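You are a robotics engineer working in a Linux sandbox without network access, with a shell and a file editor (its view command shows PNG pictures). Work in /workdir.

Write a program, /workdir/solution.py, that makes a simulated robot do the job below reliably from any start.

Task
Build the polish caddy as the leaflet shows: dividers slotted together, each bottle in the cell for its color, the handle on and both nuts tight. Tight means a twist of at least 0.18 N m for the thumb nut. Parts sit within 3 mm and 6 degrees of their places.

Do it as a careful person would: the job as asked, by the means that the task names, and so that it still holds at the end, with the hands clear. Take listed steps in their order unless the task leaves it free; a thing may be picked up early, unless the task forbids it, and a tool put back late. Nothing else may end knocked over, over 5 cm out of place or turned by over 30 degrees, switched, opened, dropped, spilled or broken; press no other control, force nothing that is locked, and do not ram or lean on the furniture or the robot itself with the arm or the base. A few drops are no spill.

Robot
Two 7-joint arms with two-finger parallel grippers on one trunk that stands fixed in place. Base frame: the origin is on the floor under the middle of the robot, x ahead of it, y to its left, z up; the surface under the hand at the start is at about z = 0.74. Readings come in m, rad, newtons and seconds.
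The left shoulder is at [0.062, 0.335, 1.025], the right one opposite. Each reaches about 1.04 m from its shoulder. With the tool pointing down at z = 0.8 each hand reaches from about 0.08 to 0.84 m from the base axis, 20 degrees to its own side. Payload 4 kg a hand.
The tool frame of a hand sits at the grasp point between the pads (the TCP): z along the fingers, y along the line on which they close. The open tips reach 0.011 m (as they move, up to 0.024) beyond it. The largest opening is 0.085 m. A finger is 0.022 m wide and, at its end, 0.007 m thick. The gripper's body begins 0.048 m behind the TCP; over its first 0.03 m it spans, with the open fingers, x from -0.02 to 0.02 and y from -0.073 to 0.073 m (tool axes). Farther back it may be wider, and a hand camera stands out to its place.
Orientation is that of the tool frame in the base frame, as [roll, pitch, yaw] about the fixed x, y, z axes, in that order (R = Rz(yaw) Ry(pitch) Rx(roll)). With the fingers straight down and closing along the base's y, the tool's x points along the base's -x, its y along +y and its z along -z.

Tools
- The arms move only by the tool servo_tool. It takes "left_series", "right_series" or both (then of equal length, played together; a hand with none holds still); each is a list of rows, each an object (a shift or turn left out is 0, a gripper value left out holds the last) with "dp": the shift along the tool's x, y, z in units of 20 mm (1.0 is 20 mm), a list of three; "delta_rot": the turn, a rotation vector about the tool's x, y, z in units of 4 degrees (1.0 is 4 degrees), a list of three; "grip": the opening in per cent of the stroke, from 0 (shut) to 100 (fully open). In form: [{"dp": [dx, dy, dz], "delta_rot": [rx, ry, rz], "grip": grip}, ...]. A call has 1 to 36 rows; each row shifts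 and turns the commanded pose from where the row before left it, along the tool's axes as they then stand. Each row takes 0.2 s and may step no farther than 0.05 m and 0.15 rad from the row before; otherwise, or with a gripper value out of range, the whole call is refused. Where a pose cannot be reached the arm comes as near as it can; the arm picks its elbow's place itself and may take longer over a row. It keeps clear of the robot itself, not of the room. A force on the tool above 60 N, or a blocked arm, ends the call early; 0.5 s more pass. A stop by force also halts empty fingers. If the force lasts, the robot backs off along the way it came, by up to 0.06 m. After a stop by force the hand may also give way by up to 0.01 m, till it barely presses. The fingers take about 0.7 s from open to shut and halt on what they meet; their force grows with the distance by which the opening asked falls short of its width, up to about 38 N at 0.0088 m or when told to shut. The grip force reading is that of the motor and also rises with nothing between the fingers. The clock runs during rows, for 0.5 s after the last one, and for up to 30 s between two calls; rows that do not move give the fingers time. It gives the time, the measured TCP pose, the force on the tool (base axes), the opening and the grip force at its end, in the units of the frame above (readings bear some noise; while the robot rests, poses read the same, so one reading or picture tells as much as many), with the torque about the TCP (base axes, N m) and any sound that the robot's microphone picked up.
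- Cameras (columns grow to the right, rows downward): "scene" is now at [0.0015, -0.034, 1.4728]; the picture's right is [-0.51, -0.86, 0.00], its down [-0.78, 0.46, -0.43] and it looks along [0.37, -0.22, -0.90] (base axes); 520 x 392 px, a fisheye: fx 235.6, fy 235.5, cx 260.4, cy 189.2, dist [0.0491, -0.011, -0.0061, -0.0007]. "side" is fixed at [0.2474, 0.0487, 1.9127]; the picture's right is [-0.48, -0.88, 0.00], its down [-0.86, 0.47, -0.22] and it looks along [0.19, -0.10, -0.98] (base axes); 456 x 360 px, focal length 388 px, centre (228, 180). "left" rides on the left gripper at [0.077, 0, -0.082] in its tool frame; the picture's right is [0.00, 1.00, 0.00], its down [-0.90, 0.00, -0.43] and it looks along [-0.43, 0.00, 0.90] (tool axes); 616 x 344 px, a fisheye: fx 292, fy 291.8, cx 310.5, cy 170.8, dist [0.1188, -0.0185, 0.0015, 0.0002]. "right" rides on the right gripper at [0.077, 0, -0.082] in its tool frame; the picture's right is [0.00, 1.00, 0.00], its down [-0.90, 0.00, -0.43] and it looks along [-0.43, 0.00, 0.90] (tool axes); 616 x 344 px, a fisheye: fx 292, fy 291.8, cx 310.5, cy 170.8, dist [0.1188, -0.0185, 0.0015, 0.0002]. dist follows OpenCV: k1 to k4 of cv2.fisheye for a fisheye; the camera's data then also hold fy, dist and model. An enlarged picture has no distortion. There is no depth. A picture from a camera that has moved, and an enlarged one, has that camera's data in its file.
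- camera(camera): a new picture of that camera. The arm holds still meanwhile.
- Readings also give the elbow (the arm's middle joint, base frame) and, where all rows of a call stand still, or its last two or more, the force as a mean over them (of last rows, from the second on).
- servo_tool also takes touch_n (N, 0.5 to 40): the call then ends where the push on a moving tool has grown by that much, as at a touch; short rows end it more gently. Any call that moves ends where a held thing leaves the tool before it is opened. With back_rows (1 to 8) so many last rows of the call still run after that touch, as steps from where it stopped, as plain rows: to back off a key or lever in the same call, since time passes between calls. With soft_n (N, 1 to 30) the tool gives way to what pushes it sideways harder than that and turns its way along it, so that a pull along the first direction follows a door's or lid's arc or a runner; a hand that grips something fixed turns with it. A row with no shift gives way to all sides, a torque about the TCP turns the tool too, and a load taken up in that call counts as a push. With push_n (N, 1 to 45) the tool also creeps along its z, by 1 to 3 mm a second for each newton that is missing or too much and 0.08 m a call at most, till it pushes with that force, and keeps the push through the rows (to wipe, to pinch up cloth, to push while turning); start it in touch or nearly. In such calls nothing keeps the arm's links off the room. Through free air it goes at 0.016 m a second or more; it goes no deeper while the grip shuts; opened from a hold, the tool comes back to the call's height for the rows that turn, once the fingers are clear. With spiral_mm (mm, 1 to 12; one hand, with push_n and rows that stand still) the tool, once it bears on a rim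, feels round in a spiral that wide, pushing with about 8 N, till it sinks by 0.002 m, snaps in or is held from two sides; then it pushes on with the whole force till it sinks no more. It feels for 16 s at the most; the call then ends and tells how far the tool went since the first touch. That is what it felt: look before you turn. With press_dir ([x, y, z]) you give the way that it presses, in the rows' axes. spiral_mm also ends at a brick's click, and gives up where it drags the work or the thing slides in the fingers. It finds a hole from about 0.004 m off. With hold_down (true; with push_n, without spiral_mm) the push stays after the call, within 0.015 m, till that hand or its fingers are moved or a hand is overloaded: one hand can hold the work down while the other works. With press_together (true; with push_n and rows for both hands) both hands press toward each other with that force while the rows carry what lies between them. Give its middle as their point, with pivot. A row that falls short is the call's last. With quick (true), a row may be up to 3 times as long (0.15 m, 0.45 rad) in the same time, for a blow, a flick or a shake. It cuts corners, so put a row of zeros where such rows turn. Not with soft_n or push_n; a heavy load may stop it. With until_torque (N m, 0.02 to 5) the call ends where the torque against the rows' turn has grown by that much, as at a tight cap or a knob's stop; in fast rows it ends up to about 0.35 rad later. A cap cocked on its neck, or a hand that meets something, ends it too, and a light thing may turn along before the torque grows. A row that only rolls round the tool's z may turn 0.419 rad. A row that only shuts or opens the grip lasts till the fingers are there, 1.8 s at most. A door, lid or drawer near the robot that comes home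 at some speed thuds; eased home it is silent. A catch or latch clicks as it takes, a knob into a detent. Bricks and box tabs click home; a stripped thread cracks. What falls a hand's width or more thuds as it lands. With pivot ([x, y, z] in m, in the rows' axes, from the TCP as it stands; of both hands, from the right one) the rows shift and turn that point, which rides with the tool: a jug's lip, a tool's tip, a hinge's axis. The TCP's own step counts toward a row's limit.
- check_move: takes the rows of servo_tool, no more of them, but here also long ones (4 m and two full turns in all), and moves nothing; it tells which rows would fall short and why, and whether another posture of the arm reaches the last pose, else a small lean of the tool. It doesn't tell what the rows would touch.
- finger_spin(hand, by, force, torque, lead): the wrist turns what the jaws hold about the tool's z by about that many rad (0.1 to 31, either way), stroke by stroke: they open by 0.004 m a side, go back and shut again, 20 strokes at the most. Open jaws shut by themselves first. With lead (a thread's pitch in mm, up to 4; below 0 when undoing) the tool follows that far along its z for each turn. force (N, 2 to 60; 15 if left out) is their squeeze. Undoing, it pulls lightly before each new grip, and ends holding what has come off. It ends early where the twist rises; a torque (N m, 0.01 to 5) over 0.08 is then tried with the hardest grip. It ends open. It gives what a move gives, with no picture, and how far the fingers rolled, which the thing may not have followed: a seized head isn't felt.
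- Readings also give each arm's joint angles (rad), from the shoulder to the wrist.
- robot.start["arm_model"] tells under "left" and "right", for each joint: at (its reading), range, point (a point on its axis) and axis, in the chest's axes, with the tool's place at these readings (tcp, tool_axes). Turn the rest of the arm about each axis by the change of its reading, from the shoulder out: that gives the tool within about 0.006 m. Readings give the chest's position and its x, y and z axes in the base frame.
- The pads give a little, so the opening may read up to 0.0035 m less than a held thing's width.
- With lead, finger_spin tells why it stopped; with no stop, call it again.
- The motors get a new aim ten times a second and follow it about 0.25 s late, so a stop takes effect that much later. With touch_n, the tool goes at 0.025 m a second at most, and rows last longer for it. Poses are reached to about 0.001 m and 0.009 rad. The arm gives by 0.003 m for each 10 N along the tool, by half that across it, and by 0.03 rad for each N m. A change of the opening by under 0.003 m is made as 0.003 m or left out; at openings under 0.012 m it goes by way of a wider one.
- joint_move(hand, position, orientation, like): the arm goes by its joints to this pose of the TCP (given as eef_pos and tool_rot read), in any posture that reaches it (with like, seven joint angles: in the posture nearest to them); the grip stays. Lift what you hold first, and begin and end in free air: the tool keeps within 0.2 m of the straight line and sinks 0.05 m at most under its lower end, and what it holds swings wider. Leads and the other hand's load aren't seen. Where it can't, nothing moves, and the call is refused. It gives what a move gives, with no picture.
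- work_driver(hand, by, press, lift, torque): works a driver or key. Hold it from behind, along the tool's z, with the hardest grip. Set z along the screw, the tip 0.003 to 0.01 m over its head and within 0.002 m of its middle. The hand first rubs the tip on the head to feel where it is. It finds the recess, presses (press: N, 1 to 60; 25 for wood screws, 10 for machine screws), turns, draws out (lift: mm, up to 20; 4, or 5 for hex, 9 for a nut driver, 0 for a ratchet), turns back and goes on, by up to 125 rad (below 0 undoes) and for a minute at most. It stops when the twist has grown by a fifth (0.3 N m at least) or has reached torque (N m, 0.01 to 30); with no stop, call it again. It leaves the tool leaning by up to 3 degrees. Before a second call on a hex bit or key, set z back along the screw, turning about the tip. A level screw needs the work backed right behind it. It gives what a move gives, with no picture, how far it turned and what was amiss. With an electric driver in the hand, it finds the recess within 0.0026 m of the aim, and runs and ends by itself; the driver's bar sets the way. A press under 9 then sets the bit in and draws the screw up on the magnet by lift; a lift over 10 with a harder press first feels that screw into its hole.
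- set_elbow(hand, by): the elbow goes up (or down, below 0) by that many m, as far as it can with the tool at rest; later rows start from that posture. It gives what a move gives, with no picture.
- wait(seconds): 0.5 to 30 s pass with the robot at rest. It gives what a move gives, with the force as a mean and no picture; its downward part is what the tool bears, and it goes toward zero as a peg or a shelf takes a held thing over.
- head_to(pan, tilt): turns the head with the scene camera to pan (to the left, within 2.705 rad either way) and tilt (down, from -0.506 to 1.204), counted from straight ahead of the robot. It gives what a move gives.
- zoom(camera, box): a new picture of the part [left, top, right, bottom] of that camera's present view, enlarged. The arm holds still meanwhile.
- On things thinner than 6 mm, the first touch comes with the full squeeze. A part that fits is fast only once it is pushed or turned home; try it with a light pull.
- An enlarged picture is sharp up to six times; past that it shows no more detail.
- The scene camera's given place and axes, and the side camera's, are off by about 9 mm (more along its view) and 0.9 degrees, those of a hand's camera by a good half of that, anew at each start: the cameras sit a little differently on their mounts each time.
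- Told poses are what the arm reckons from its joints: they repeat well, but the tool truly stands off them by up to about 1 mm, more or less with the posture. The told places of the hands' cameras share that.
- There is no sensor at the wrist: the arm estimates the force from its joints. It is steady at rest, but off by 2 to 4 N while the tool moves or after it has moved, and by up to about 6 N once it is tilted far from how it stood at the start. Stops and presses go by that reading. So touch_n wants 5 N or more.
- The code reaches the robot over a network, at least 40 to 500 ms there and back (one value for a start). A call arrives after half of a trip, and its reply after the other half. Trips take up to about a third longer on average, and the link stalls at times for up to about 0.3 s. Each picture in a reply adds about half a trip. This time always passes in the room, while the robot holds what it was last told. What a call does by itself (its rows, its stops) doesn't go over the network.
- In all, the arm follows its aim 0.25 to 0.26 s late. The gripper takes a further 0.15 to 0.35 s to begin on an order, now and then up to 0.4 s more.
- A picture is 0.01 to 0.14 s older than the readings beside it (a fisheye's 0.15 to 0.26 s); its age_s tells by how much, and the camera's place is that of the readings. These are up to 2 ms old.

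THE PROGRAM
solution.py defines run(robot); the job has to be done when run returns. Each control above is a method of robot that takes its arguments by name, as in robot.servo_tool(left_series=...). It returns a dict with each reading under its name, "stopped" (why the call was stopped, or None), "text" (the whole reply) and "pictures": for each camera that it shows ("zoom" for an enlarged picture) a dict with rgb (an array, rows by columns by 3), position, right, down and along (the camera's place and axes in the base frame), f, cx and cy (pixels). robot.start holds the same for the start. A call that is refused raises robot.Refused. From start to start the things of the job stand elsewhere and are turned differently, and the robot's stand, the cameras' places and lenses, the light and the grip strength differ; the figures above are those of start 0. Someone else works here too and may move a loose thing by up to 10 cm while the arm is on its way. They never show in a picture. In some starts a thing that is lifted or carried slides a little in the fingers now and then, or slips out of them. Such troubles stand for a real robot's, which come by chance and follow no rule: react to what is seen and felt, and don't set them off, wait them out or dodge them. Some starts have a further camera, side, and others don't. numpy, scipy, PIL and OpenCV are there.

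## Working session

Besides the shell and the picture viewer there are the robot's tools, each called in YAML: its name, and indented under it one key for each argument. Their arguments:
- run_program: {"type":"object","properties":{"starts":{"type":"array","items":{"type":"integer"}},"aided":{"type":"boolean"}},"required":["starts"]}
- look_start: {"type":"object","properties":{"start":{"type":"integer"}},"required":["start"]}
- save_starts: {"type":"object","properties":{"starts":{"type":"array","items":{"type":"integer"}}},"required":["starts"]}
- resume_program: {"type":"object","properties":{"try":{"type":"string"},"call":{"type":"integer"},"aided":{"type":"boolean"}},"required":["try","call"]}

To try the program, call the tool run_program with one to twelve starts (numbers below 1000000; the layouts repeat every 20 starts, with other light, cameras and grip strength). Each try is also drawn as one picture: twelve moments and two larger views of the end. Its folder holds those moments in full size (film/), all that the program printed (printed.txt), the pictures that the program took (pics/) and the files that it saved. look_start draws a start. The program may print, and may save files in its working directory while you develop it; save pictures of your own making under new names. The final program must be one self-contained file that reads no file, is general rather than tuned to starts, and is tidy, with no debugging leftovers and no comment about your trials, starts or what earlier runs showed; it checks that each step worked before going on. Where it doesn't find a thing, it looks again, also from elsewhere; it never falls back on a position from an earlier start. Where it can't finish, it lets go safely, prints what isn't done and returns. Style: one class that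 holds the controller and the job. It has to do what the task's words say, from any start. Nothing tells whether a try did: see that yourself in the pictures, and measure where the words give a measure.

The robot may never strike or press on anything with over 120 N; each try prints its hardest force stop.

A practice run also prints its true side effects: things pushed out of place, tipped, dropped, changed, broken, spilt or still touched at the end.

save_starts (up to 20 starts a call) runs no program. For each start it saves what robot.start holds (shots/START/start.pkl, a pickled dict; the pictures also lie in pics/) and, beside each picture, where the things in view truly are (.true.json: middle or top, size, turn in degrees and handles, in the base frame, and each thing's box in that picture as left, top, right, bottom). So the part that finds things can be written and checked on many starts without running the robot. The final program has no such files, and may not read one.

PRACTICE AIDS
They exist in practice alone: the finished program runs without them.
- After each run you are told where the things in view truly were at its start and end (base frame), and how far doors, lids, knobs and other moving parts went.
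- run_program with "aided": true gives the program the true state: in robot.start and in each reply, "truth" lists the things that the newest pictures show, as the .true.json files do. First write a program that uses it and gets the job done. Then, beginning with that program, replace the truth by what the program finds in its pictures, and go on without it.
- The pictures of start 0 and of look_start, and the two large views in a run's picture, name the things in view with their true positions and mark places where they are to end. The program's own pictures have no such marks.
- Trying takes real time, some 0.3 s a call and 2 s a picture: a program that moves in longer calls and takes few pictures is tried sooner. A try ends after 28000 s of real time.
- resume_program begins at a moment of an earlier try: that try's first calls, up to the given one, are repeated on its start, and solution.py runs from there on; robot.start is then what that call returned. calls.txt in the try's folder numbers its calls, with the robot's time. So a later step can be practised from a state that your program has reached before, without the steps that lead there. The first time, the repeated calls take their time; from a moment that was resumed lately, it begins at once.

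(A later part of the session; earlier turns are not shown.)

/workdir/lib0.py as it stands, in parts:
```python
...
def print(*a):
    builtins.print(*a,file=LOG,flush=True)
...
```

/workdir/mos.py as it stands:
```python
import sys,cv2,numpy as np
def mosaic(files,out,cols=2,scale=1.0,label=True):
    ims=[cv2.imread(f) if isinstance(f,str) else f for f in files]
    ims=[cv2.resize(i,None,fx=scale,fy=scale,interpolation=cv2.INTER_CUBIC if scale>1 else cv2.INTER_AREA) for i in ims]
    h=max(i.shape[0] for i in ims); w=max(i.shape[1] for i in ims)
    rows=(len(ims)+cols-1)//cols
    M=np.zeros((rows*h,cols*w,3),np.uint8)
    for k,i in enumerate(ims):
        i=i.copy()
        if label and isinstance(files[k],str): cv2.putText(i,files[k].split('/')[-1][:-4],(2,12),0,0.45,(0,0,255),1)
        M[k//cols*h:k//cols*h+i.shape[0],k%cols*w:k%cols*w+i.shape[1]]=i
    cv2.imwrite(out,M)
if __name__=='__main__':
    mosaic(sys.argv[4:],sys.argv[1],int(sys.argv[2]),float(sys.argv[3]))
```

```bash
cd /workdir && sed -n '/INJECT handle/,$p' runs/038_start63/log.txt | cut -c1-200 | head -90
```

```text
INJECT handle here 0.00 (646.6,-150.8,93.0,90.1)
  #903 LOST handle (646.4,-151.2,212.1,90.0)
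  TRAVEL right True [-1.51 -0.79 -3.51 -0.07  0.16  0.04] [-65.  23. -25.  73. -16. 100. -63.]
   rest right [  8.  51. -47.  28.  38. 107.  61.] [-65.  23. -25.  73. -16. 100. -63.]
  [117] #911 confirm handle's stand False 0.11/228 moved [ 0.  0. -0.]
  locate handle's stand True (660.3,-166.0,-0.0,101.6) tilt 0
  [118] #914 inspect (653.6,-168.1,19.3,105.1) -> (653.1,-163.0,25.1,102.4) tilt 97 match 0.68 merit 0.90
  [119] #917 inspect (546.3,-146.0,117.1,106.3) -> (653.1,-163.2,25.1,102.4) tilt 97 match 0.71 merit 0.93
  [120] #920 inspect (509.0,-145.0,163.0,106.9) -> (653.0,-163.0,25.3,102.4) tilt 97 match 0.71 merit 0.92
  [121] #923 inspect (645.2,-150.0,8.0,90.0) -> (653.1,-163.3,25.0,-77.6) tilt 97 match 0.71 merit 0.97
  rummage handle True (652.3,-163.4,10.9,-77.6) tilt 90 on None 586s
PLAN #923 t1355 handle at (652.3,-163.4,10.9,-77.6) right gimpro8/9 w18 lean 8 effort 41.4 handover (427.5,-101.9,216.6,0.0) tilt 59 14s
  [123] #928 confirm handle True 0.65/412 moved [0.51 0.   0.  ]
  [124] #931 confirm handle True 0.67/461 moved [0.1 0.  0. ]
  #934 pick True 0.0176
  [125] #942 sees False 0.15/863 [ 0.1  -0.05 -0.08 -0.   -0.    0.  ]
  #942 pick False 0.0255
   rest left [-27.  16. -51.  93. -26.  64. -12.] [-57.  19. -15.  80. -23.  99. -59.]
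   rest right [-23.  33. -65.  91.  -2.  51. -31.] [-71.  25. -36.  73. -12.  99. -67.]
  [126] #951 confirm handle's stand False 0.04/239 moved [ 0.  0. -0.]
  locate handle's stand True (628.1,-167.1,-0.0,97.0) tilt 0
PLAN #951 t1540 handle at (283.8,-464.3,401.7,-101.6) right gimpro8/9 w18 lean 29 effort 30.6 handover (379.6,-77.0,216.6,-30.0) tilt 59 2s
  [128] #958 sees False 0.17/888 [-0.15  0.48  0.01 -0.    0.   -0.  ]
  #958 pick False 0.0253
   rest left [-15.  36. -52.  67. -10.  88.  -1.] [-58.  19. -17.  80. -22.  99. -59.]
   rest right [-24.  16. -60. 106.  -8.  31. -56.] [-72.  25. -38.  73. -11.  99. -67.]
PLAN #967 t1571 handle at (283.1,-464.1,402.3,-101.9) right gimpro8/9 w18 lean 29 effort 30.7 handover (481.5,-99.5,216.6,30.0) tilt 59 2s
  [130] #974 sees False 0.10/820 [-0.19 -0.04  0.13  0.    0.1  -0.06]
  #974 pick False 0.0253
   rest left [-20.  -4. -43. 108. -34.  47. -37.] [-58.  19. -17.  80. -22.  99. -59.]
   rest right [-12.  48. -68.  69.   6.  78. -14.] [-72.  25. -37.  73. -12.  99. -67.]
PLAN #983 t1602 handle at (281.9,-464.3,403.6,-101.9) right gimpro8/9 w18 lean 29 effort 33.0 handover (481.5,-99.5,216.6,30.0) tilt 59 1s
  [132] #990 sees False 0.11/767 [ 0.05  0.05  0.07  0.   -0.    0.  ]
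  #990 pick False 0.026
   rest left [-52.  -7. -69. 108. -41.  51. 151.] [-59.  19. -19.  80. -22.  98. -60.]
   rest right [-12.  48. -68.  69.   6.  78. -14.] [-72.  25. -38.  72. -11.  99. -67.]
PLAN #999 t1639 handle at (283.3,-465.3,404.5,-101.6) right gimpro8/9 w18 lean 29 effort 34.8 handover (427.5,-101.9,216.6,-0.0) tilt 59 1s
  [134] #1007 sees False 0.10/783 [ 0.   -0.05 -0.09 -0.   -0.    0.  ]
  #1007 pick False 0.0253
   rest left [-41.  37. -92.  94.  10.  58. 136.] [-59.  19. -18.  80. -22.  99. -59.]
   rest right [-23.  34. -66.  91.  -2.  51. -31.] [-71.  25. -38.  72. -11.  99. -68.]
PLAN #1017 t1676 handle at (284.2,-464.4,403.7,-101.8) right gimpro8/9 w18 lean 29 effort 35.4 handover (349.6,-45.1,225.9,-46.1) tilt 61 0s
  [136] #1024 sees False 0.11/916 [-0.1  -0.12  0.13 -0.1   0.05 -0.03]
  #1024 pick False 0.026
   rest right [-23.  14. -57. 108. -14.  30. -70.] [-71.  24. -37.  73. -12.  99. -67.]
PLAN #1033 t1703 handle at (282.6,-463.2,402.7,-101.8) right gimpro8/9 w18 lean 29 effort 38.6 handover (427.5,-101.9,216.6,0.0) tilt 59 2s
  [138] #1040 sees False 0.04/869 [-0.   -0.05 -0.09  0.   -0.    0.  ]
  #1040 pick False 0.0253
   rest left [-27.  16. -51.  94. -26.  63. -13.] [-59.  20. -18.  80. -22.  99. -60.]
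   rest right [-23.  34. -65.  90.  -3.  52. -30.] [-72.  24. -37.  74. -12.  99. -66.]
PLAN #1049 t1732 handle at (280.0,-462.3,402.8,-101.8) right gimpro8/9 w18 lean 29 effort 38.6 handover (379.6,-77.0,216.6,-30.0) tilt 59 0s
  [140] #1056 sees False 0.09/860 [-0.  0.  0. -0.  0. -0.]
  #1056 pick False 0.0255
   rest left [-16.  36. -54.  68.  -9.  87.  -2.] [-59.  20. -18.  79. -22.  99. -60.]
   rest right [-24.  16. -60. 106.  -8.  31. -55.] [-72.  24. -37.  73. -12.  99. -67.]
PLAN #1065 t1761 handle at (281.9,-463.0,404.1,-101.9) right gimpro8/9 w18 lean 29 effort 38.7 handover (481.5,-99.5,216.6,30.0) tilt 59 1s
  [142] #1072 sees False 0.05/842 [ 0.    0.09 -0.05 -0.    0.    0.  ]
  #1072 pick False 0.0255
   rest left [-24.  -4. -47. 109. -34.  46. -36.] [-59.  19. -19.  79. -21.  99. -61.]
   rest right [-12.  49. -68.  68.   7.  78. -14.] [-72.  24. -37.  73. -12.  99. -67.]
PLAN #1081 t1792 handle at (280.6,-463.5,403.9,-101.8) right gimpro8/9 w18 lean 28 effort 41.0 handover (481.5,-99.5,216.6,30.0) tilt 59 1s
  [144] #1088 sees False 0.05/815 [ 0.09  0.06 -0.1   0.   -0.    0.  ]
  #1088 pick False 0.0255
   rest left [-50.  -8. -66. 108. -42.  52. 151.] [-58.  19. -17.  80. -22.  98. -59.]
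   rest right [-12.  49. -68.  68.   7.  78. -14.] [-73.  25. -39.  73. -11.  99. -68.]
PLAN #1097 t1830 handle at (280.4,-463.7,403.8,-101.9) right gimpro8/9 w18 lean 29 effort 42.8 handover (427.5,-101.9,216.6,-0.0) tilt 59 2s
  [146] #1105 sees False 0.06/859 [ 0.    0.03 -0.14 -0.    0.   -0.  ]
  #1105 pick False 0.0255
   rest left [-40.  37. -90.  92.  10.  59. 136.] [-58.  19. -16.  80. -22.  99. -59.]
GAVEUP handle the handle does not go into its place
EXC Traceback (most recent call last):
  File "solution.py", line 1844, in build
    try: self.install(part); log('DONE',part.name)
         ~~~~~~~~~~~~^^^^^^
  File "solution.py", line 1662, in install
    raise RuntimeError(f"the {part.name} does not go into its place")
RuntimeError: the handle does not go into its place

  ASIDE
PLAN #1108 t1862 handle at (429.4,-102.1,247.4,-0.1) right gimpro8/9 w18 lean 39 effort 212.3 stop (395.5,-588.1,20.0,-0.1) tilt 59 1s
      lower [ 0.17  0.28  0.02 -0.06 -0.27  0.22]
  ASIDE
PLAN #1111 t1872 handle at (395.2,-588.4,0.1,-0.1) right gimpro8/9 w18 lean 39 effort 212.3 stop (491.2,-588.2,20.9,-0.1) tilt 59 1s
      lower [ 0.4  -1.32 -0.72  0.06  0.27 -0.22]
  ASIDE
PLAN #1115 t1881 handle at (492.1,-587.5,2.0,-0.1) right gimpro8/9 w18 lean 39 effort 220.3 stop (395.5,-588.1,20.0,-0.1) tilt 59 1s
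      lower [-0.34 -0.72  0.06 -0.06 -0.13  0.03]
   rest right [-73.  66. -58.  89.  19.  68.  17.] [-73.  25. -40.  73. -11.  98. -68.]
END 1895.9 1121 3010.999300479889
```

```bash
cd /workdir && cat src/b_parts.py
```

```text
def base_pieces():
    """Marble plate with its walnut frame and two studs; x runs along it, the front is at -y."""
    pieces = [block("marble", (-168, 168), (-47.5, 47.5), (0, 14), 0.5)]
    for side in (-1, 1):
        pieces.append(block("walnut", (-107.5, 107.5), (43.5 * side, 47.5 * side), (14, 38), 0.4))
        pieces.append(block("walnut", (103.5 * side, 107.5 * side), (-43.5, 43.5), (14, 38), 0.4))
        for ends in ((-103.5, -62), (-58, -22), (-18, 18), (22, 58), (62, 103.5)):
            pieces.append(block("walnut", ends, (38.7 * side, 43.5 * side), (14, 38), 0.4))
        for ends in ((-38.5, -2), (2, 38.5)):
            pieces.append(block("walnut", (98.6 * side, 103.5 * side), ends, (14, 38), 0.4))
        pieces += [block("groove", (x - 2, x + 2), (43.3 * side, 43.5 * side), (14, 37)) for x in (-60, -20, 20, 60)]
        pieces.append(block("groove", (103.3 * side, 103.5 * side), (-2, 2), (14, 37)))
        pieces.append(lathe("brass", [(2.9, 14), (2.9, 30), (1.9, 31)], (150 * side, 0, 0)))
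    return pieces


def leaflet_pieces():
    """A sheet that leans back toward +y."""
    corners = [(x, y + back, z) for x in (-210, 210) for y, z in ((0, 2), (151, 264)) for back in (0, 2)]
    return [piece("paper", np.array(corners) * MM)]


def rack_pieces():
    rails = [block("wood", (-105, 105), (row + 2 * side, row + 8 * side), (8, 20), 0.4)
             for row in (-50, 0, 50) for side in (-1, 1)]
    return [block("wood", (-110, 110), (-70, 70), (0, 8), 0.4)] + rails


def strip_pieces():
    pegs = [rod("wood", 3, (x, 0, 8), (x, 0, 20)) for x in (-150, 150)]
    return [block("wood", (-170, 170), (-25, 25), (0, 8), 0.4)] + pegs


def long_divider_pieces():
    pieces = [block("wood", (-103, 103), (-1.5, 1.5), (0, 19))]
    for left, right in ((-103, -62), (-58, -22), (-18, 18), (22, 58), (62, 103)):
        corners = [(left, 19), (right, 19), (left, 35.5), (right, 35.5),
                   (left + 1.8 * (left > -100), 38), (right - 1.8 * (right < 100), 38)]
        pieces.append(piece("wood", [np.array([x, y, z]) * MM for x, z in corners for y in (-1.5, 1.5)]))
    return pieces


def short_divider_pieces():
    legs = [block("wood", (2 * side, 43 * side), (-1.5, 1.5), (0, 19)) for side in (-1, 1)]
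    return legs + [block("wood", (-43, 43), (-1.5, 1.5), (19, 38))]


def bottle_pieces(colour):
    return [lathe(colour, [(13.5, 0), (15.8, 1.2), (16.5, 3.5), (16.5, 34), (14.5, 38), (8.6, 42)]),
            lathe("brass", [(8.6, 42), (8.6, 47)]), lathe(colour, [(8.6, 47), (8, 76), (7, 77)])]


def handle_pieces():
    pieces = [lathe("walnut", [(7, -50), (8.9, -48), (8.9, 48), (7, 50)], (0, 0, 125), (1, 0, 0))]
    bend = [(96 + 20 * np.cos(a), 105 + 20 * np.sin(a)) for a in np.linspace(0, np.pi / 2, 4)]
    line = np.array([(x, 0, z) for x, z in [(116, 4)] + bend + [(50, 125)]])
    for side in (-1, 1):
        pieces.append(block("brass", (110.3 * side, 163.5 * side), (-10.9, 10.9), (0, 4), 0.3))
        pieces += [rod("brass", 2.8, a * (side, 1, 1), b * (side, 1, 1)) for a, b in zip(line, line[1:])]
    return pieces


def nut_pieces():
    return [lathe("brass", [(7.8, 0), (7.8, 5)]), lathe("brass", [(12.3, 5), (13.3, 6), (13.3, 15), (12.3, 16)])]


def fingertips(width):
    """How far the fingers reach past the TCP at this opening, in mm."""
    return np.sqrt(57 ** 2 - (width / 2 / MM - 5.5) ** 2) - 32.5


@lru_cache(maxsize=200)
def gripper_pieces(width):
    """The hand in its tool frame, at this opening."""
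    gap, tip = width / 2 / MM, fingertips(width)
    pieces = [block("robot", (-20, 20), (-73, 73), (-90, -48)), block("robot", (-36, 36), (-38, 38), (-140, -80)),
              block("robot", (-58, 97), (-17, 17), (-124, -85)), block("robot", (-46, 46), (-46, 46), (-300, -140))]
    finger = ((11.5, 7.5, (tip - 6, tip)), (11.5, 14, (tip - 38, tip - 6)), (20, 38, (-48, tip - 36)))
    return pieces + [block("robot", (-half, half), (gap * side, (gap + thick) * side), span)
                     for side in (-1, 1) for half, thick, span in finger]


@lru_cache(maxsize=None)
def hand_cloud(width):
    return np.vstack([cloud([part], max(3 * MM, np.ptp(part.points, axis=0).max() / 18))
                      for part in gripper_pieces(width)])


def clashes(points, width, margin):
    """Tells whether any of these points in the tool frame comes this close to the hand."""
    points = np.c_[points, np.ones(len(points))]
    return any(((points @ solid.planes.T).max(1) < margin).any() for solid in gripper_pieces(width))


def grasp(width, point, pad, pitch=0, roll=0):
    """A hold on a part where it is this wide: the pads, this far past the TCP, meet a point of it (mm, degrees)."""
    lean = pose(turn=(roll * DEG, 0, 0)) @ pose(turn=(0, pitch * DEG, 0))
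    hold = stance(np.multiply(point, MM), 0) @ lean @ pose((0, 0, -pad * MM))
    return Record(width=width * MM, pose=hold, toll=0, press=0)


def pinch(width, point, roll=0):
    """A line across a part, along its y or rolled from there, whose ends the pads can hold (mm, degrees)."""
    return Record(width=width * MM, point=np.multiply(point, MM), axis=(0, np.cos(roll * DEG), np.sin(roll * DEG)))


def divider_traits(half, seats, slots, heights):
    """Grasps from above at the seats, pinches across the faces and edge to edge, points in slots and on the rim."""
    box = np.array([(-half, 0, 0), (half, 0, 0), (half, 0, 38), (-half, 0, 38)]) * MM
    rim = np.vstack([np.linspace(start, end, 13)[1:] for start, end in zip(box, np.roll(box, 1, 0))][::-1])
    faces = [pinch(3, (x, 0, z)) for x in np.linspace(8 - half, half - 8, half // 12 + 1) for z in (7, 31)]
    edges = [pinch(38, (x, 0, 19), 90) for x in np.linspace(2 - half, half - 2, half // 6 + 1)]
    return dict(grasps=[grasp(3, (x, 0, 29), 14, pitch) for x in seats for pitch in range(-40, 41, 10)],
                pinches=faces + edges, slots=list(product(slots, heights)), rim=rim)


def make_thing(name, pieces, postures=(), on=None, offset=None, **more):
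    """Something that stands on the table in one of these postures, or sits on another thing, at an offset."""
    return Record(name=name, pieces=pieces, postures=postures, on=on, offset=offset, pose=None, former=None, **more)


def make_parts(rack, strip):
    """The parts in the leaflet's order.

    goal: the part's pose on the base. depth: how far it slides in. landing: how far above it comes to rest.
    grasps: the ways to hold it for that. stops: how it can be put down. spares: ways to turn it from stop to stop.
    pinches: where else it can be held. slack: how much wider the fingers come for it.
    give: how far it may shift and turn in them. clearance: how closely it has to be lined up.
    """
    def part(name, kind, pieces, goal, turn=0.0, **traits):
        plain = dict(landing=0.0, sweep=[pose()], stops=[], spares=[], slots=[], rim=[], threaded=False, done=False)
        goal = pose(np.multiply(goal, MM), (0, 0, turn))
        return make_thing(name, pieces, kind=kind, goal=goal, **{**plain, **traits})

    def lying(middle, radius):
        return [turn @ pose((-middle, 0, radius), (0, 90 * DEG, 0)) for turn in spins(8)]

    divider = dict(on=rack, symmetries=spins(2), depth=24 * MM, slack=21 * MM, give=play((5, 0.7, 3), (1, 8, 0.5)),
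                   clearance=0.5 * MM)
    bottle = dict(postures=[pose()], stops=[pose()] + lying(35 * MM, 16.5 * MM), symmetries=spins(24), depth=38 * MM,
                  slack=33 * MM, give=play((5, 0.7, 5), (3, 5, 0.5)), clearance=2 * MM,
                  grasps=[grasp(16.6, (0, 0, 64), 13, pitch) for pitch in (-45, -30, -15, 0, 10, 20, 30, 40, 50)],
                  spares=[grasp(width, (0, 0, z), 14, side * pitch) for side in (-1, 1) for width, z, pitch in
                          ((16.6, 64, 68), (16.6, 64, 90), (16.6, 64, 112), (33, 20, 45), (33, 20, 90), (33, 14, 135))],
                  pinches=[pinch(16.6, (0, 0, z)) for z in (56, 66, 75)] + [pinch(33, (0, 0, z)) for z in (5, 18, 31)]
                  + [pinch(77, (0, 0, 38.5), 90)])
    handle = dict(on=strip, offset=pose((0, 0, 0.008)), symmetries=spins(2), depth=17 * MM, slack=32 * MM,
                  give=play((5, 0.7, 5), (3, 3, 0.5)), clearance=0.8 * MM,
                  grasps=[grasp(17.6, (0, 0, 125), 3, pitch, roll) for pitch in (-20, 0, 20) for roll in (-20, 0, 20)],
                  pinches=[pinch(17.6, (x, 0, 125), roll) for x in (-45, -20, 20, 45) for roll in range(0, 180, 15)])
    nut = dict(postures=[pose()], stops=[pose(), pose((0, 0, 16 * MM), (0, np.pi, 0))] + lying(10 * MM, 13.3 * MM),
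               symmetries=spins(36), sweep=spins(3, 75 * DEG, -25 * DEG), depth=13 * MM, landing=6.5 * MM,
               slack=29 * MM, give=play((4, 0.7, 0.5), 0.5), clearance=1.2 * MM,
               grasps=[grasp(26.2, (0, 0, 11.5), 18, -15)],
               spares=[grasp(26.2, (side * x, 0, z), pad, side * pitch) for side in (-1, 1) for x, z, pad, pitch in
                       ((-4.5, 17.5, 12, 45), (0, 10.5, 15, 90), (-4.5, -1.5, 12, 135), (0, 9, 18, 180))]
               + [grasp(16, (0, 0, 8), 17, 0, 90)], pinches=[pinch(26.2, (0, 0, 10.5)), pinch(16, (0, 0, 8), 90)])
    return [
        part("long divider", "divider", long_divider_pieces(), (0, 0, 14), offset=pose((0, 0.05, 0.008)),
             **divider, **divider_traits(103, [40], (-60, -20, 20, 60), (24, 28, 32))),
        *(part(f"short divider {k + 1}", "divider", short_divider_pieces(), (40 * k - 60, 0, 14), np.pi / 2,
               offset=pose((0.058 * (-1) ** k, -0.05 * (k // 2), 0.008)),
               **divider, **divider_traits(43, [-19, 19], [0], range(4, 17, 2))) for k in range(4)),
        *(part(f"{colour} bottle", "bottle", bottle_pieces(colour), (40 * k - 80, y, 14), **bottle)
          for row, y in ((BACK_ROW, 20), (FRONT_ROW, -20)) for k, colour in enumerate(row)),
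        part("handle", "handle", handle_pieces(), (0, 0, 14), **handle),
        *(part(f"nut {k + 1}", "nut", nut_pieces(), (x, 0, 18), **nut) for k, x in enumerate((150, -150)))]
```

```bash
cd /workdir && cat src/g_plan.py
```

```text
    # ---- Choosing hands and grasps ----

    def effort(self, hand, tool, maps, width):
        """How awkward a tool pose is; infinite where the hand cannot get."""
        if -tool[2, 2] < np.cos(STEEPEST) or (twist := abs(self.twist(hand, tool))) > 165 * DEG:
            return np.inf
        if not (self.reaches(hand, tool) and self.reaches(hand, lifted(tool, 0.1))):
            return np.inf
        points = place(tool, hand_cloud(round(width, 3)))
        room = max(margin * (self.headroom(heights, points).min() > 0) for margin, heights in zip(MARGINS, maps))
        lean, stretch = np.arccos(min(-tool[2, 2], 1)), np.linalg.norm(self.outward(hand, tool)) / (UPPER_ARM + FOREARM)
        balks = sum((np.abs(between(tool, other)) < play(90, 12)).all() for other in self.balked)
        return (lean / 0.4) ** 2 + (twist / 2.2) ** 4 + 3 * stretch ** 20 + 16 / room + 8 * balks if room else np.inf

    def options(self, part, frame, maps, grasps, slack, sweep=(pose(),)):
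        """For each hand and grasp that can be at a part in this pose, the least effort and the symmetry giving it."""
        found = {}
        for hand, way in product(HANDS, grasps):
            efforts = [max(self.effort(hand, tool, maps, way.width + slack) for tool in frame @ turn @ sweep @ way.pose)
                       for turn in part.symmetries]
            if (effort := min(efforts) + way.toll) < np.inf:
                found[hand, id(way)] = Record(hand=hand, grasp=way, effort=effort,
                                              turn=part.symmetries[np.argmin(efforts)])
        return found

    def improvise(self, part, heights):
        """Grasps for a part as it lies: at each pinch, square to it or more upright, and as deep as there is room."""
        ways, points = [], cloud(part.pieces, CELL)
        for line, side, pitch in product(part.pinches, (-1, 1), (0, -20, 20, -40, 40)):
            across, width = side * part.pose[:3, :3] @ line.axis, round(line.width + part.slack, 3)
            slope = np.arcsin(np.clip(across[2], -1, 1))
            for slant in np.unique(np.clip(slope * np.array([0, 0.5, 1]), -25 * DEG, 25 * DEG)):
                turn = Rotation.from_euler("xz", (slope - slant, bearing(across) - np.pi / 2)).as_matrix()
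                pad = fingertips(width) - line.width / 2 / MM * abs(np.sin(slant))
                tool = pose(place(part.pose, line.point), turn) @ grasp(0, (0, 0, 0), pad, pitch).pose
                for depth in (8, 4, 2, 1, 0) if -tool[2, 2] > np.cos(STEEPEST) else ():
                    hold = np.linalg.inv(part.pose) @ tool @ pose((0, 0, depth * MM))
                    if (self.headroom(heights, place(part.pose @ hold, hand_cloud(width))).min() > 0.2 * MM
                            and not clashes(place(np.linalg.inv(hold), points), width, 1.5 * MM)):
                        toll, press = 5 + 40 * slant ** 2 + 12 / (1 + depth), max(3 - depth, 0) * 0.9 * MM
                        ways.append(Record(width=line.width, pose=hold, toll=toll, press=press))
                        break
        return ways

    @staticmethod
    def pair(takes, puts):
        """The hand and grasp that suit both ends of a carry best."""
        plans = [Record(hand=take.hand, grasp=take.grasp, turn=take.turn, put=put, effort=take.effort + put.effort)
                 for key, take in takes.items() if (put := puts.get(key))]
        return min(plans, key=lambda plan: plan.effort, default=Record(effort=np.inf))

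    @staticmethod
    def offer(puts, key, **put):
        if key not in puts or put["effort"] < puts[key].effort:
            puts[key] = Record(**put)

    def free_spots(self, part):
        """Places on the bare table with room for a part, nearest to it first."""
        room = cv2.distanceTransform(np.uint8(relief(self.others(part), GRID_X, GRID_Y) == 0), cv2.DIST_L2, 5) * CELL
        spots = {(GRID_X[i], GRID_Y[j], TABLE): room[i, j] for i in range(0, 150, 8) for j in range(0, len(GRID_Y), 8)
                 if (self.bounds @ (GRID_X[i], GRID_Y[j], 1)).max() < -0.02}
        needed = min(np.ptp(corners(part.pieces), axis=0).max() / 2 + 0.06, 0.8 * max(spots.values()))
        roomy = [spot for spot in spots if spots[spot] >= needed]
        return sorted(roomy, key=lambda spot: np.linalg.norm(spot - part.pose[:3, 3]))

    def add_stops(self, part, maps, takes, puts):
        """Adds the ways on that lead over up to three stops on the table, and as a last resort any stop at all."""
        spots, points = self.free_spots(part), place(part.pose, corners(part.pieces))
        postures = [*part.stops, pose(-np.r_[points.mean(0)[:2], points[:, 2].min() - 0.01]) @ part.pose]
        frames = [pose(spot) @ posture for spot in spots[::len(spots) // 10 + 1] for posture in postures]
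        grasps = {id(way): way for way in part.grasps + part.spares + [take.grasp for take in takes]}.values()
        stops = [(frame, self.options(part, frame, maps, grasps, SNUG)) for frame in frames]
        for frame, options in stops * 3:
            onward = min(self.pair(options, puts).effort + 10, 200)
            for key, option in options.items():
                self.offer(puts, key, effort=option.effort + onward, stop=frame @ option.turn, partner=None)

    def add_handovers(self, part, maps, takes, puts):
        """Adds the ways on in which the other hand takes the part over, the two hands pointing down in a V."""
        for (key, take), put, turn in product(takes.items(), list(puts.values()), part.symmetries):
            tools = {take.hand: take.grasp.pose, put.hand: turn @ put.grasp.pose}
            if len(tools) < 2 or not -0.35 < tools["left"][:3, 2] @ tools["right"][:3, 2] < 0.5:
                continue
            widths = {way.hand: round(way.grasp.width + SNUG, 3) for way in (take, put)}
            points = place(np.linalg.inv(tools["left"]) @ tools["right"], hand_cloud(widths["right"]))
            if clashes(points, widths["left"], 4 * MM):
                continue
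            left, right = (tools[hand][:3, 2] for hand in HANDS)
            upright = Rotation.align_vectors([(0, 1, 0), (0, 0, -1)], [right - left, right + left])[0].as_matrix()
            for spin in spins(3, 90 * DEG, -30 * DEG):
                frame = pose(MEETING) @ spin @ pose(turn=upright) @ pose(-(tools["left"] + tools["right"])[:3, 3] / 2)
                effort = sum(self.effort(hand, frame @ tools[hand], maps, widths[hand]) for hand in HANDS)
                self.offer(puts, key, effort=effort + put.effort + 20, stop=frame,
                           partner=Record(hand=put.hand, grasp=put.grasp, turn=turn))

    def plan(self, part, aside):
        """How to carry a part on: to its place or, where no one grasp will do, to the other hand or to a stop."""
        maps = self.terrain(part, MARGINS)
        takes = {(hand, id(grip.grasp)): Record(hand=hand, grasp=grip.grasp, effort=0, turn=pose())
                 for hand, grip in self.held.items()}
        takes = takes or self.options(part, part.pose, maps, part.grasps + part.spares, part.slack)
        puts = self.options(part, self.base.pose @ part.goal, maps, part.grasps, SNUG, part.sweep)
        puts = {key: Record(**vars(put), stop=None) for key, put in puts.items() if not aside}
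        if self.pair(takes, puts).effort > 30 and not part.threaded:
            if not self.held:
                takes.update(self.options(part, part.pose, maps, self.improvise(part, maps[0]), part.slack))
            if not part.stops:
                self.add_handovers(part, maps, takes, puts)
            self.add_stops(part, maps, sorted(takes.values(), key=lambda take: take.effort)[:30], puts)
        return self.pair(takes, puts)

    def shifts(self, part, points, maps):
        """Level ways and distances by which a part can slide to where there is room for the fingers, best first."""
        def room(shift):
            return min(sum(self.headroom(maps[-1], pair + shift).min() > -MM for pair in fingers), 4)

        def outside(spots):
            return (self.bounds @ (*spots.mean(0)[:2], 1)).max()

        fingers, found, bare = [], [], self.terrain(part, [0])[0]
        for line in part.pinches:
            if abs((across := part.pose[:3, :3] @ line.axis)[2]) < 0.75:
                lowest = place(part.pose, line.point) - (0, 0, abs(across[2]) * line.width / 2)
                fingers.append(lowest + np.outer((-1, 1), across * (1, 1, 0)) * (line.width / 2 + 0.01))
        length = np.linalg.svd(points - points.mean(0), full_matrices=False)[2][0]
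        sunk, limit = min(self.headroom(bare, points).min(), 0) - 2 * MM, max(outside(points), 0.03)
        for turn, axis in product(spins(24), (length, (part.on or self.rack).pose[:3, 0])):
            way, merits = turn[:3, :3] @ (np.cos(bearing(axis)), np.sin(bearing(axis)), 0), {}
            for distance in np.arange(10, 140, 5) * MM:
                if self.headroom(bare, spots := points + distance * way).min() < sunk or outside(spots) > limit:
                    break
                merits[distance] = room(distance * way) - 10 * distance + 2 * abs(way @ length)
            found += [(merits[distance], way, distance) for distance in sorted(merits, key=merits.get)[::-3][:3]]
        return [shift[1:] for shift in sorted(found, key=lambda shift: -shift[0])]

    def plan_stroke(self, part):
        """How shut fingers can push a part from behind to more room; None where they cannot."""
        maps, points = self.terrain(part, MARGINS), place(part.pose, cloud(part.pieces, 2 * MM))
        leans = np.array([(0, 0, 0), (0, 25, 0), (25, 0, 0), (-25, 0, 0)]) * DEG  # upright, ahead, to the sides
        for (way, distance), lean in product(self.shifts(part, points[::len(points) // 500 + 1], maps), leans):
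            strokes, lean = [], place(pose(turn=(0, 0, bearing(way))), lean)
            for aside, turn in product(np.arange(-12, 13, 4) * MM, np.arange(4) * np.pi / 2):
                track = stance(points.mean(0), bearing(way)) @ pose((0, aside, 0))
                along, across, _ = place(np.linalg.inv(track), points).T
                along = np.where(np.abs(across) < 0.012, along, 1)
                tip = (*place(track, (along.min(), 0, 0))[:2], points[along < along.min() + 5 * MM, 2].min() - 4 * MM)
                touch = stance(tip, bearing(way) + turn, lean) @ pose((0, 0, -fingertips(0) * MM))
                path = [pose(step * way) @ touch for step in np.linspace(-0.018, distance - 0.008, 12)]
                short = 1.1 * MM - min(self.headroom(maps[0], place(tool, hand_cloud(0))).min() for tool in path)
                touch, *path = (lifted(tool, max(short, 0)) for tool in [touch] + path)
                if (clashes(place(np.linalg.inv(lifted(touch, 1.3 * MM)), points), 0, 0)
                        and not clashes(place(np.linalg.inv(path[0]), points), 0, 2 * MM)):
                    strokes += [Record(hand=hand, path=path, way=way, effort=400 * (abs(aside) + max(short, 0))
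                                       + max(self.effort(hand, tool, maps, 0) for tool in path)) for hand in HANDS]
            best = min(strokes, key=lambda stroke: stroke.effort, default=None)
            if best and best.effort < np.inf:
                return best
        return None
```

```bash
cd /workdir && ls runs/038_start63 | grep -E "^1(2[0-9]|3[0-2])" ; ls runs/038_start68 | tail -40 | head -30; sed -n '/INJECT handle/,$p' runs/038_start68/log.txt | cut -c1-200 | head -30
```

```text
120_inspect_handle.jpg
121_inspect_handle.jpg
122_over.jpg
123.pkl
123_confirm_handle.jpg
124.pkl
124_confirm_handle.jpg
125_sees_handle.jpg
126.pkl
126_confirm_handle's_stand.jpg
127_over.jpg
128_sees_handle.jpg
129_over.jpg
130_sees_handle.jpg
131_over.jpg
132_sees_handle.jpg
125_over.jpg
126_sees_handle.jpg
127_over.jpg
128_sees_handle.jpg
129_over.jpg
130_sees_handle.jpg
131_over.jpg
132_sees_handle.jpg
133_over.jpg
134_sees_handle.jpg
135_over.jpg
136_sees_handle.jpg
137_over.jpg
138_sees_handle.jpg
139_over.jpg
140_sees_handle.jpg
calls.txt
film
film.png
log.txt
pics
printed.txt
solution.py
state_1001.pkl
state_1017.pkl
state_1036.pkl
state_1052.pkl
state_1068.pkl
state_1077.pkl
state_1080.pkl
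INJECT handle path 0.77 (610.7,-20.3,112.1,87.4)
  #872 LOST handle (531.8,-36.1,159.9,87.4)
   rest right [ 19.  26. -30.  84.  30.  61.  30.] [-42.  19.   6.  79. -25.  99. -55.]
  [113] #883 inspect (557.9,-27.0,25.9,-98.2) -> (557.4,-27.0,26.2,-97.8) tilt 94 match 0.84 merit 1.20
  [114] #886 inspect (521.2,-45.8,68.5,96.9) -> (557.7,-27.0,26.0,82.1) tilt 94 match 0.85 merit 1.21
  [115] #889 inspect (559.2,-25.7,24.4,80.0) -> (557.7,-27.0,25.9,-97.8) tilt 93 match 0.87 merit 1.23
  [116] #892 inspect (707.2,-3.1,8.0,91.2) -> (557.5,-27.1,26.0,-97.8) tilt 93 match 0.84 merit 1.19
  rummage handle True (557.7,-27.0,25.9,-97.8) tilt 93 on None 660s
PLAN #892 t1579 handle at (557.7,-27.0,25.9,-97.8) left gimpro8/9 w18 lean 20 effort 42.7 handover (413.8,91.5,206.9,-163.1) tilt 56 26s
  [118] #896 confirm handle True 0.69/390 moved [-1.35 -0.02  0.01]
  [119] #899 confirm handle True 0.76/442 moved [ 0.59 -0.01  0.  ]
  #902 pick True 0.0178
  [120] #910 sees False 0.05/892 [ 0.03  0.05  0.08 -0.    0.    0.  ]
  #910 pick False 0.0259
   rest right [-11.  12. -29.  94. -32.  67.  15.] [-41.  19.   7.  78. -25. 100. -55.]
   rest left [-20.  29. -58.  90.  -9.  54. -32.] [-67.  22. -31.  77. -18.  98. -64.]
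PLAN #919 t1774 handle at (286.3,421.8,383.6,-79.6) left gimpro8/9 w18 lean 33 effort 30.1 handover (464.4,97.4,206.9,166.9) tilt 56 1s
  [122] #926 sees False 0.02/879 [ 0.  0.  0. -0.  0. -0.]
  #926 pick False 0.0255
   rest right [ -2.  -3. -26. 108. -30.  47. -18.] [-41.  19.   7.  78. -26. 100. -54.]
   rest left [ -9.  45. -61.  67.   1.  80. -16.] [-67.  23. -31.  76. -18.  99. -64.]
PLAN #935 t1808 handle at (287.0,421.6,382.6,-79.4) left gimpro8/9 w18 lean 33 effort 30.1 handover (372.9,61.1,206.9,-133.1) tilt 56 1s
  [124] #942 sees False 0.05/874 [ 0.07  0.03  0.07 -0.    0.    0.  ]
  #942 pick False 0.0255
   rest right [ -8.  32. -36.  69. -19.  88.  28.] [-42.  19.   6.  78. -25. 100. -55.]
   rest left [-20.  13. -54. 105. -12.  34. -58.] [-67.  22. -31.  76. -18.  99. -64.]
PLAN #951 t1843 handle at (287.2,421.1,384.8,-79.7) left gimpro8/9 w18 lean 33 effort 32.7 handover (464.4,97.4,206.9,166.9) tilt 56 0s
  [126] #959 sees False 0.02/827 [ 0.1  -0.    0.03 -0.   -0.    0.  ]
  #959 pick False 0.0255
   rest right [-17.  -3. -40. 108. -31.  47. 163.] [-41.  19.   7.  78. -25. 100. -55.]
```

```bash
cd /workdir && cat src/ee_fallen.py
```

```text
    # ---- Finding a part that has fallen ----

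    def news(self, view):
        """For each pixel, how clearly it has changed since work on the present part began."""
        before, slack = np.zeros_like(view.rgb), 1
        for earlier in self.before:
            if earlier.name == view.name:
                uv, slack = np.float32(self.pixels(earlier, self.underlay(view))[0]), max(round(view.f / earlier.f), 1)
                cv2.remap(earlier.rgb, uv, None, cv2.INTER_LINEAR, before, cv2.BORDER_TRANSPARENT)
        known = before.any(2) if before.any() else slice(None)
        now, before = (np.log(cv2.GaussianBlur(np.float32(rgb), (0, 0), slack) + 12) for rgb in (view.rgb, before))
        now -= np.median((now - before)[known])
        return np.clip(np.maximum(now - widen(before, slack), -widen(-before, slack) - now).max(2) / 0.06 - 0.3, 0, 1)

    @staticmethod
    def grain(view, depth):
        """For each pixel, the sharp edge there that no known thing explains, as a vector at twice its direction."""
        shade = cv2.GaussianBlur(np.log(np.float32(view.rgb).mean(2) + 12), (0, 0), view.blur)
        slope, millimetre = np.dstack(np.gradient(shade)) @ (1j, 1) * view.blur, view.f * MM / np.median(depth)
        sharp = np.clip((np.abs(slope) - cv2.GaussianBlur(np.abs(slope), (0, 0), 2.5 * view.blur)) / 0.004 - 0.5, 0, 1)
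        known = widen(np.uint8(np.abs(cv2.Laplacian(depth, -1)) * view.f > 0.3 * depth), int(millimetre) + 1)
        edges = np.exp(2j * np.angle(slope)) * sharp * (1 - 0.8 * known)
        return cv2.GaussianBlur(np.dstack([edges.real, edges.imag]), (0, 0), 1.5 * millimetre)

    def clues(self, view, part):
        """For each pixel: how much it speaks for the part being there, how far off known things are, its grain."""
        stuffs, shape = list(samples(part.pieces, 1)), view.rgb.shape[:2]
        likeness = np.minimum(np.max([self.likeness(view, stuff) for stuff in stuffs], axis=0) / 0.4, 1)
        likeness = np.maximum(likeness, self.likeness(view, "marble") * ("wood" in stuffs))  # in glare
        uv, solids = self.raster(view).reshape(-1, 2), self.solids(view, self.others(part) + view.arms)
        index, depth = self.nearest(view, uv, solids)
        ghost = self.nearest(view, uv, self.solids(view, [Record(pieces=part.pieces, pose=part.former)]))[1] < depth
        alike = np.array([solid.part.stuff in stuffs + ["paper"] for solid in solids] + [False])[index]
        ghost, alike = (widen(np.uint8(mask).reshape(shape), int(view.f / 300) + 1) for mask in (ghost, alike))
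        news = self.news(view)  # it says nothing where the part was, and little in front of the part's own colours
        vote = likeness * np.where(alike, 0.25 + np.where(ghost, 0.1, 0.45 * news), np.maximum(news, ghost)) - 0.35
        depth = np.float32(depth).reshape(shape)
        return np.float32(np.dstack([cv2.GaussianBlur(vote, (0, 0), 1.5), depth, self.grain(view, depth)]))

    def hunches(self, views, part, low, high, rim=()):
        """Poses between two corners in which a part would explain the pictures, best first; and their rating."""
        def read(view, image, spots):
            """Picture positions, votes and grain of these points; the latter two are zero where they are hidden."""
            uv, depth = self.pixels(view, spots)
            vote, limit, real, imaginary = np.moveaxis(self.sample(image, uv), 2, 0)
            seen = (depth < limit + 4 * MM) & ((uv > 0) & (uv < len(image))).all(2)
            return uv @ (1, 1j), vote * seen, (real + 1j * imaginary) * seen

        def rate(frames, rim=()):
            """The votes within the outline and the grain along a rim, less a toll for sinking in or floating."""
            spots = place(frames, points)
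            sunk = self.sample(heights, (spots[..., 1::-1] - (MAP_Y[0], MAP_X[0])) / MM) + TABLE - spots[..., 2]
            rating = -np.clip(sunk / (3 * MM) - 0.3, 0, 1).mean(1) - np.clip(-sunk.max(1) / 0.04, 0, 1)
            for view, image in clues:
                sight = np.einsum("ni,nij->nj", view.pose[:3, 3] - spots.mean(1), frames[:, :3, :3])
                facing = np.maximum(sight @ normals.T, 0) / np.linalg.norm(sight, axis=1, keepdims=True)
                rating += 4 * (read(view, image, spots)[1] * facing).mean(1) / len(clues)
                if len(rim):
                    uv, _, grain = read(view, image, place(frames, rim))
                    rating -= 4 * (grain * np.exp(-2j * np.angle(np.roll(uv, 1, 1) - uv))).real.mean(1) / len(clues)
            return rating

        def seeds():
            """Poses that touch likely spots; most lie about level and turned about as the part was."""
            angles = chance.standard_cauchy((count, 3)) * (8, 4, 20) * DEG + (0, 0, bearing(part.former[:3, 0]))
            angles[:, 0] += chance.integers(4, size=count) * np.pi / 2
            turns = Rotation.from_euler("xyz", angles)
            return poses(chance.choice(likely, count) - turns.apply(chance.choice(points, count)), turns)

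        def nudges(step):
            turns = Rotation.from_rotvec(chance.normal(0, step / size, (count, 3)))
            return poses(middle - turns.apply(middle) + chance.normal(0, step / 2, (count, 3)), turns)

        clues, (points, normals) = [(view, self.clues(view, part)) for view in views], skin(part.pieces, 160)
        heights = cv2.erode(relief(self.others(part), MAP_X, MAP_Y), np.ones((3, 3)))
        chance, count, middle = self.chance, 400, points.mean(0)
        scatter = chance.uniform(low, high, (500, 500, 3))
        odds = np.float64(sum(read(view, image, scatter)[1] for view, image in clues)).clip(0).ravel() ** 4 + 1e-12
        likely = chance.choice(scatter.reshape(-1, 3), 10 * count, p=odds / odds.sum())
        frames, best, size = seeds(), -np.inf, np.linalg.norm(points - middle, axis=1).max()
        for step in [None] * 50 + list(np.geomspace(12 * MM, MM, 200)):
            trials = frames @ nudges(step) if step else seeds()
            ratings = rate(trials, rim)
            frames, best = np.where((ratings > best)[:, None, None], trials, frames), np.maximum(ratings, best)
        return frames[np.argsort(-best)], rate

    def poise(self, views, part, frame, reach):
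        """The part, fitted freely to the pictures from this pose on."""
        middle = pose(corners(part.pieces).mean(0))
        body = Record(pieces=moved(part.pieces, np.linalg.inv(middle)), pose=frame @ middle, play=play(15, 20))
        views = [Record(**{**vars(view), "play": np.minimum(view.play, play(1, 0.1))}) for view in views]
        self.fit(views, [body], self.others(part), np.geomspace(reach, 1.2 * MM, 5), keen=True)
        return Record(pose=body.pose @ np.linalg.inv(middle), match=body.match * min(body.seen / 80, 1))

    def notches(self, view, part, frame):
        """How plainly a picture shows the slots of a divider that lies so; below zero where it fails to."""
        marks = np.array([[(x + side, 0, z) for x, z in part.slots] for side in (-6, -2, 0, 2, 6)]) * MM
        uv, depth = self.pixels(view, place(frame, marks))
        limit = self.nearest(view, uv.reshape(-1, 2), self.solids(view, self.others(part) + view.arms))[1]
        clear = ((depth < limit.reshape(5, -1) + 4 * MM) & ((uv > 0) & (uv < len(view.rgb))).all(2)).all(0)
        left, *slot, right = np.log(self.sample(view.rgb, uv).mean(2) + 12)
        plain = np.clip((np.abs(slot - (left + right) / 2).max(0) - np.abs(left - right)) / 0.2, 0, 1)
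        facing = abs((view.pose - frame)[:3, 3] @ frame[:3, 1]) / depth.mean()
        return np.mean((plain - 0.5) * clear) * min(2 * facing, 1)

    def inspect(self, part, guess):
        """The best fit of a part to close pictures round a guessed pose, with its merit."""
        def trial(frame):
            body = self.poise(views, part, frame, 7 * MM)
            slots = np.mean([self.notches(view, part, body.pose) for view in views]) if part.slots else 0
            return Record(**vars(body), merit=body.match * (1 + slots) + rate(body.pose[None])[0])

        hull, chance = corners(part.pieces), self.chance
        middle, size = place(guess, hull.mean(0)), np.ptp(hull, axis=0).max() / 2 + 0.01
        views = [self.look(name, middle, size + 0.03) for name in self.mounts]
        frames, rate = self.hunches(views, part, middle - size, middle + size, part.rim)
        flip = about(hull.mean(0), (np.pi, 0, 0))
        starts = [guess] + distinct(frames, hull, 5 * MM)[:16]
        bodies = [trial(frame @ turn) for frame in starts for turn in (pose(), flip)]
        for count in np.repeat((10, 4, 2, 1), 20):  # hops from ever fewer of the best fits
            bodies = sorted(bodies, key=lambda body: -body.merit)[:count]
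            k, (shift, turn) = chance.integers(len(bodies)), np.split(chance.normal(0, play((10, 4, 8), (20, 3, 3))), 2)
            hop = pose(shift) @ about(hull.mean(0), turn) @ (flip if chance.random() < 0.25 else pose())
            bodies[k] = max(bodies[k], trial(bodies[k].pose @ hop), key=lambda body: body.merit)
        return max(bodies, key=lambda body: body.merit)

    def rummage(self, views, part):
        """Searches for a part that may lie anywhere and anyhow; tells whether it is found."""
        hull, best = corners(part.pieces), Record(merit=0)
        frames, _ = self.hunches(views, part, (GRID_X[0], GRID_Y[0], TABLE), (GRID_X[-1], GRID_Y[-1], TABLE + 0.1))
        for guess in distinct(frames, hull.mean(0, keepdims=True), 0.04)[:3] + [part.former]:
            if best.merit < 1.25:
                best = max(best, self.inspect(part, guess), key=lambda body: body.merit)
        if best.merit < 0.85 or best.match < 0.5:
            return False
        level = pose(turn=(0, 0, bearing(best.pose[2, :2]) * (len(part.symmetries) > 2)))  # a round part's y
        part.slack = SNUG
        self.note(part, bedded(best.pose @ level, hull))
        for carrier in (self.base, self.rack, self.strip):
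            if relief([carrier], *place(part.pose, hull.mean(0))[:2, None]).any():
                self.attach(part, carrier, np.linalg.inv(carrier.pose) @ part.pose)
        return True
```

```bash
cd /workdir && python3 mos.py /tmp/m.jpg 1 1.0 runs/038_start63/124_confirm_handle.jpg runs/038_start63/125_sees_handle.jpg runs/038_start68/120_sees_handle.jpg; python3 -c "
from PIL import Image; print(Image.open('/tmp/m.jpg').size)"
```

```text
(1560, 1560)
```

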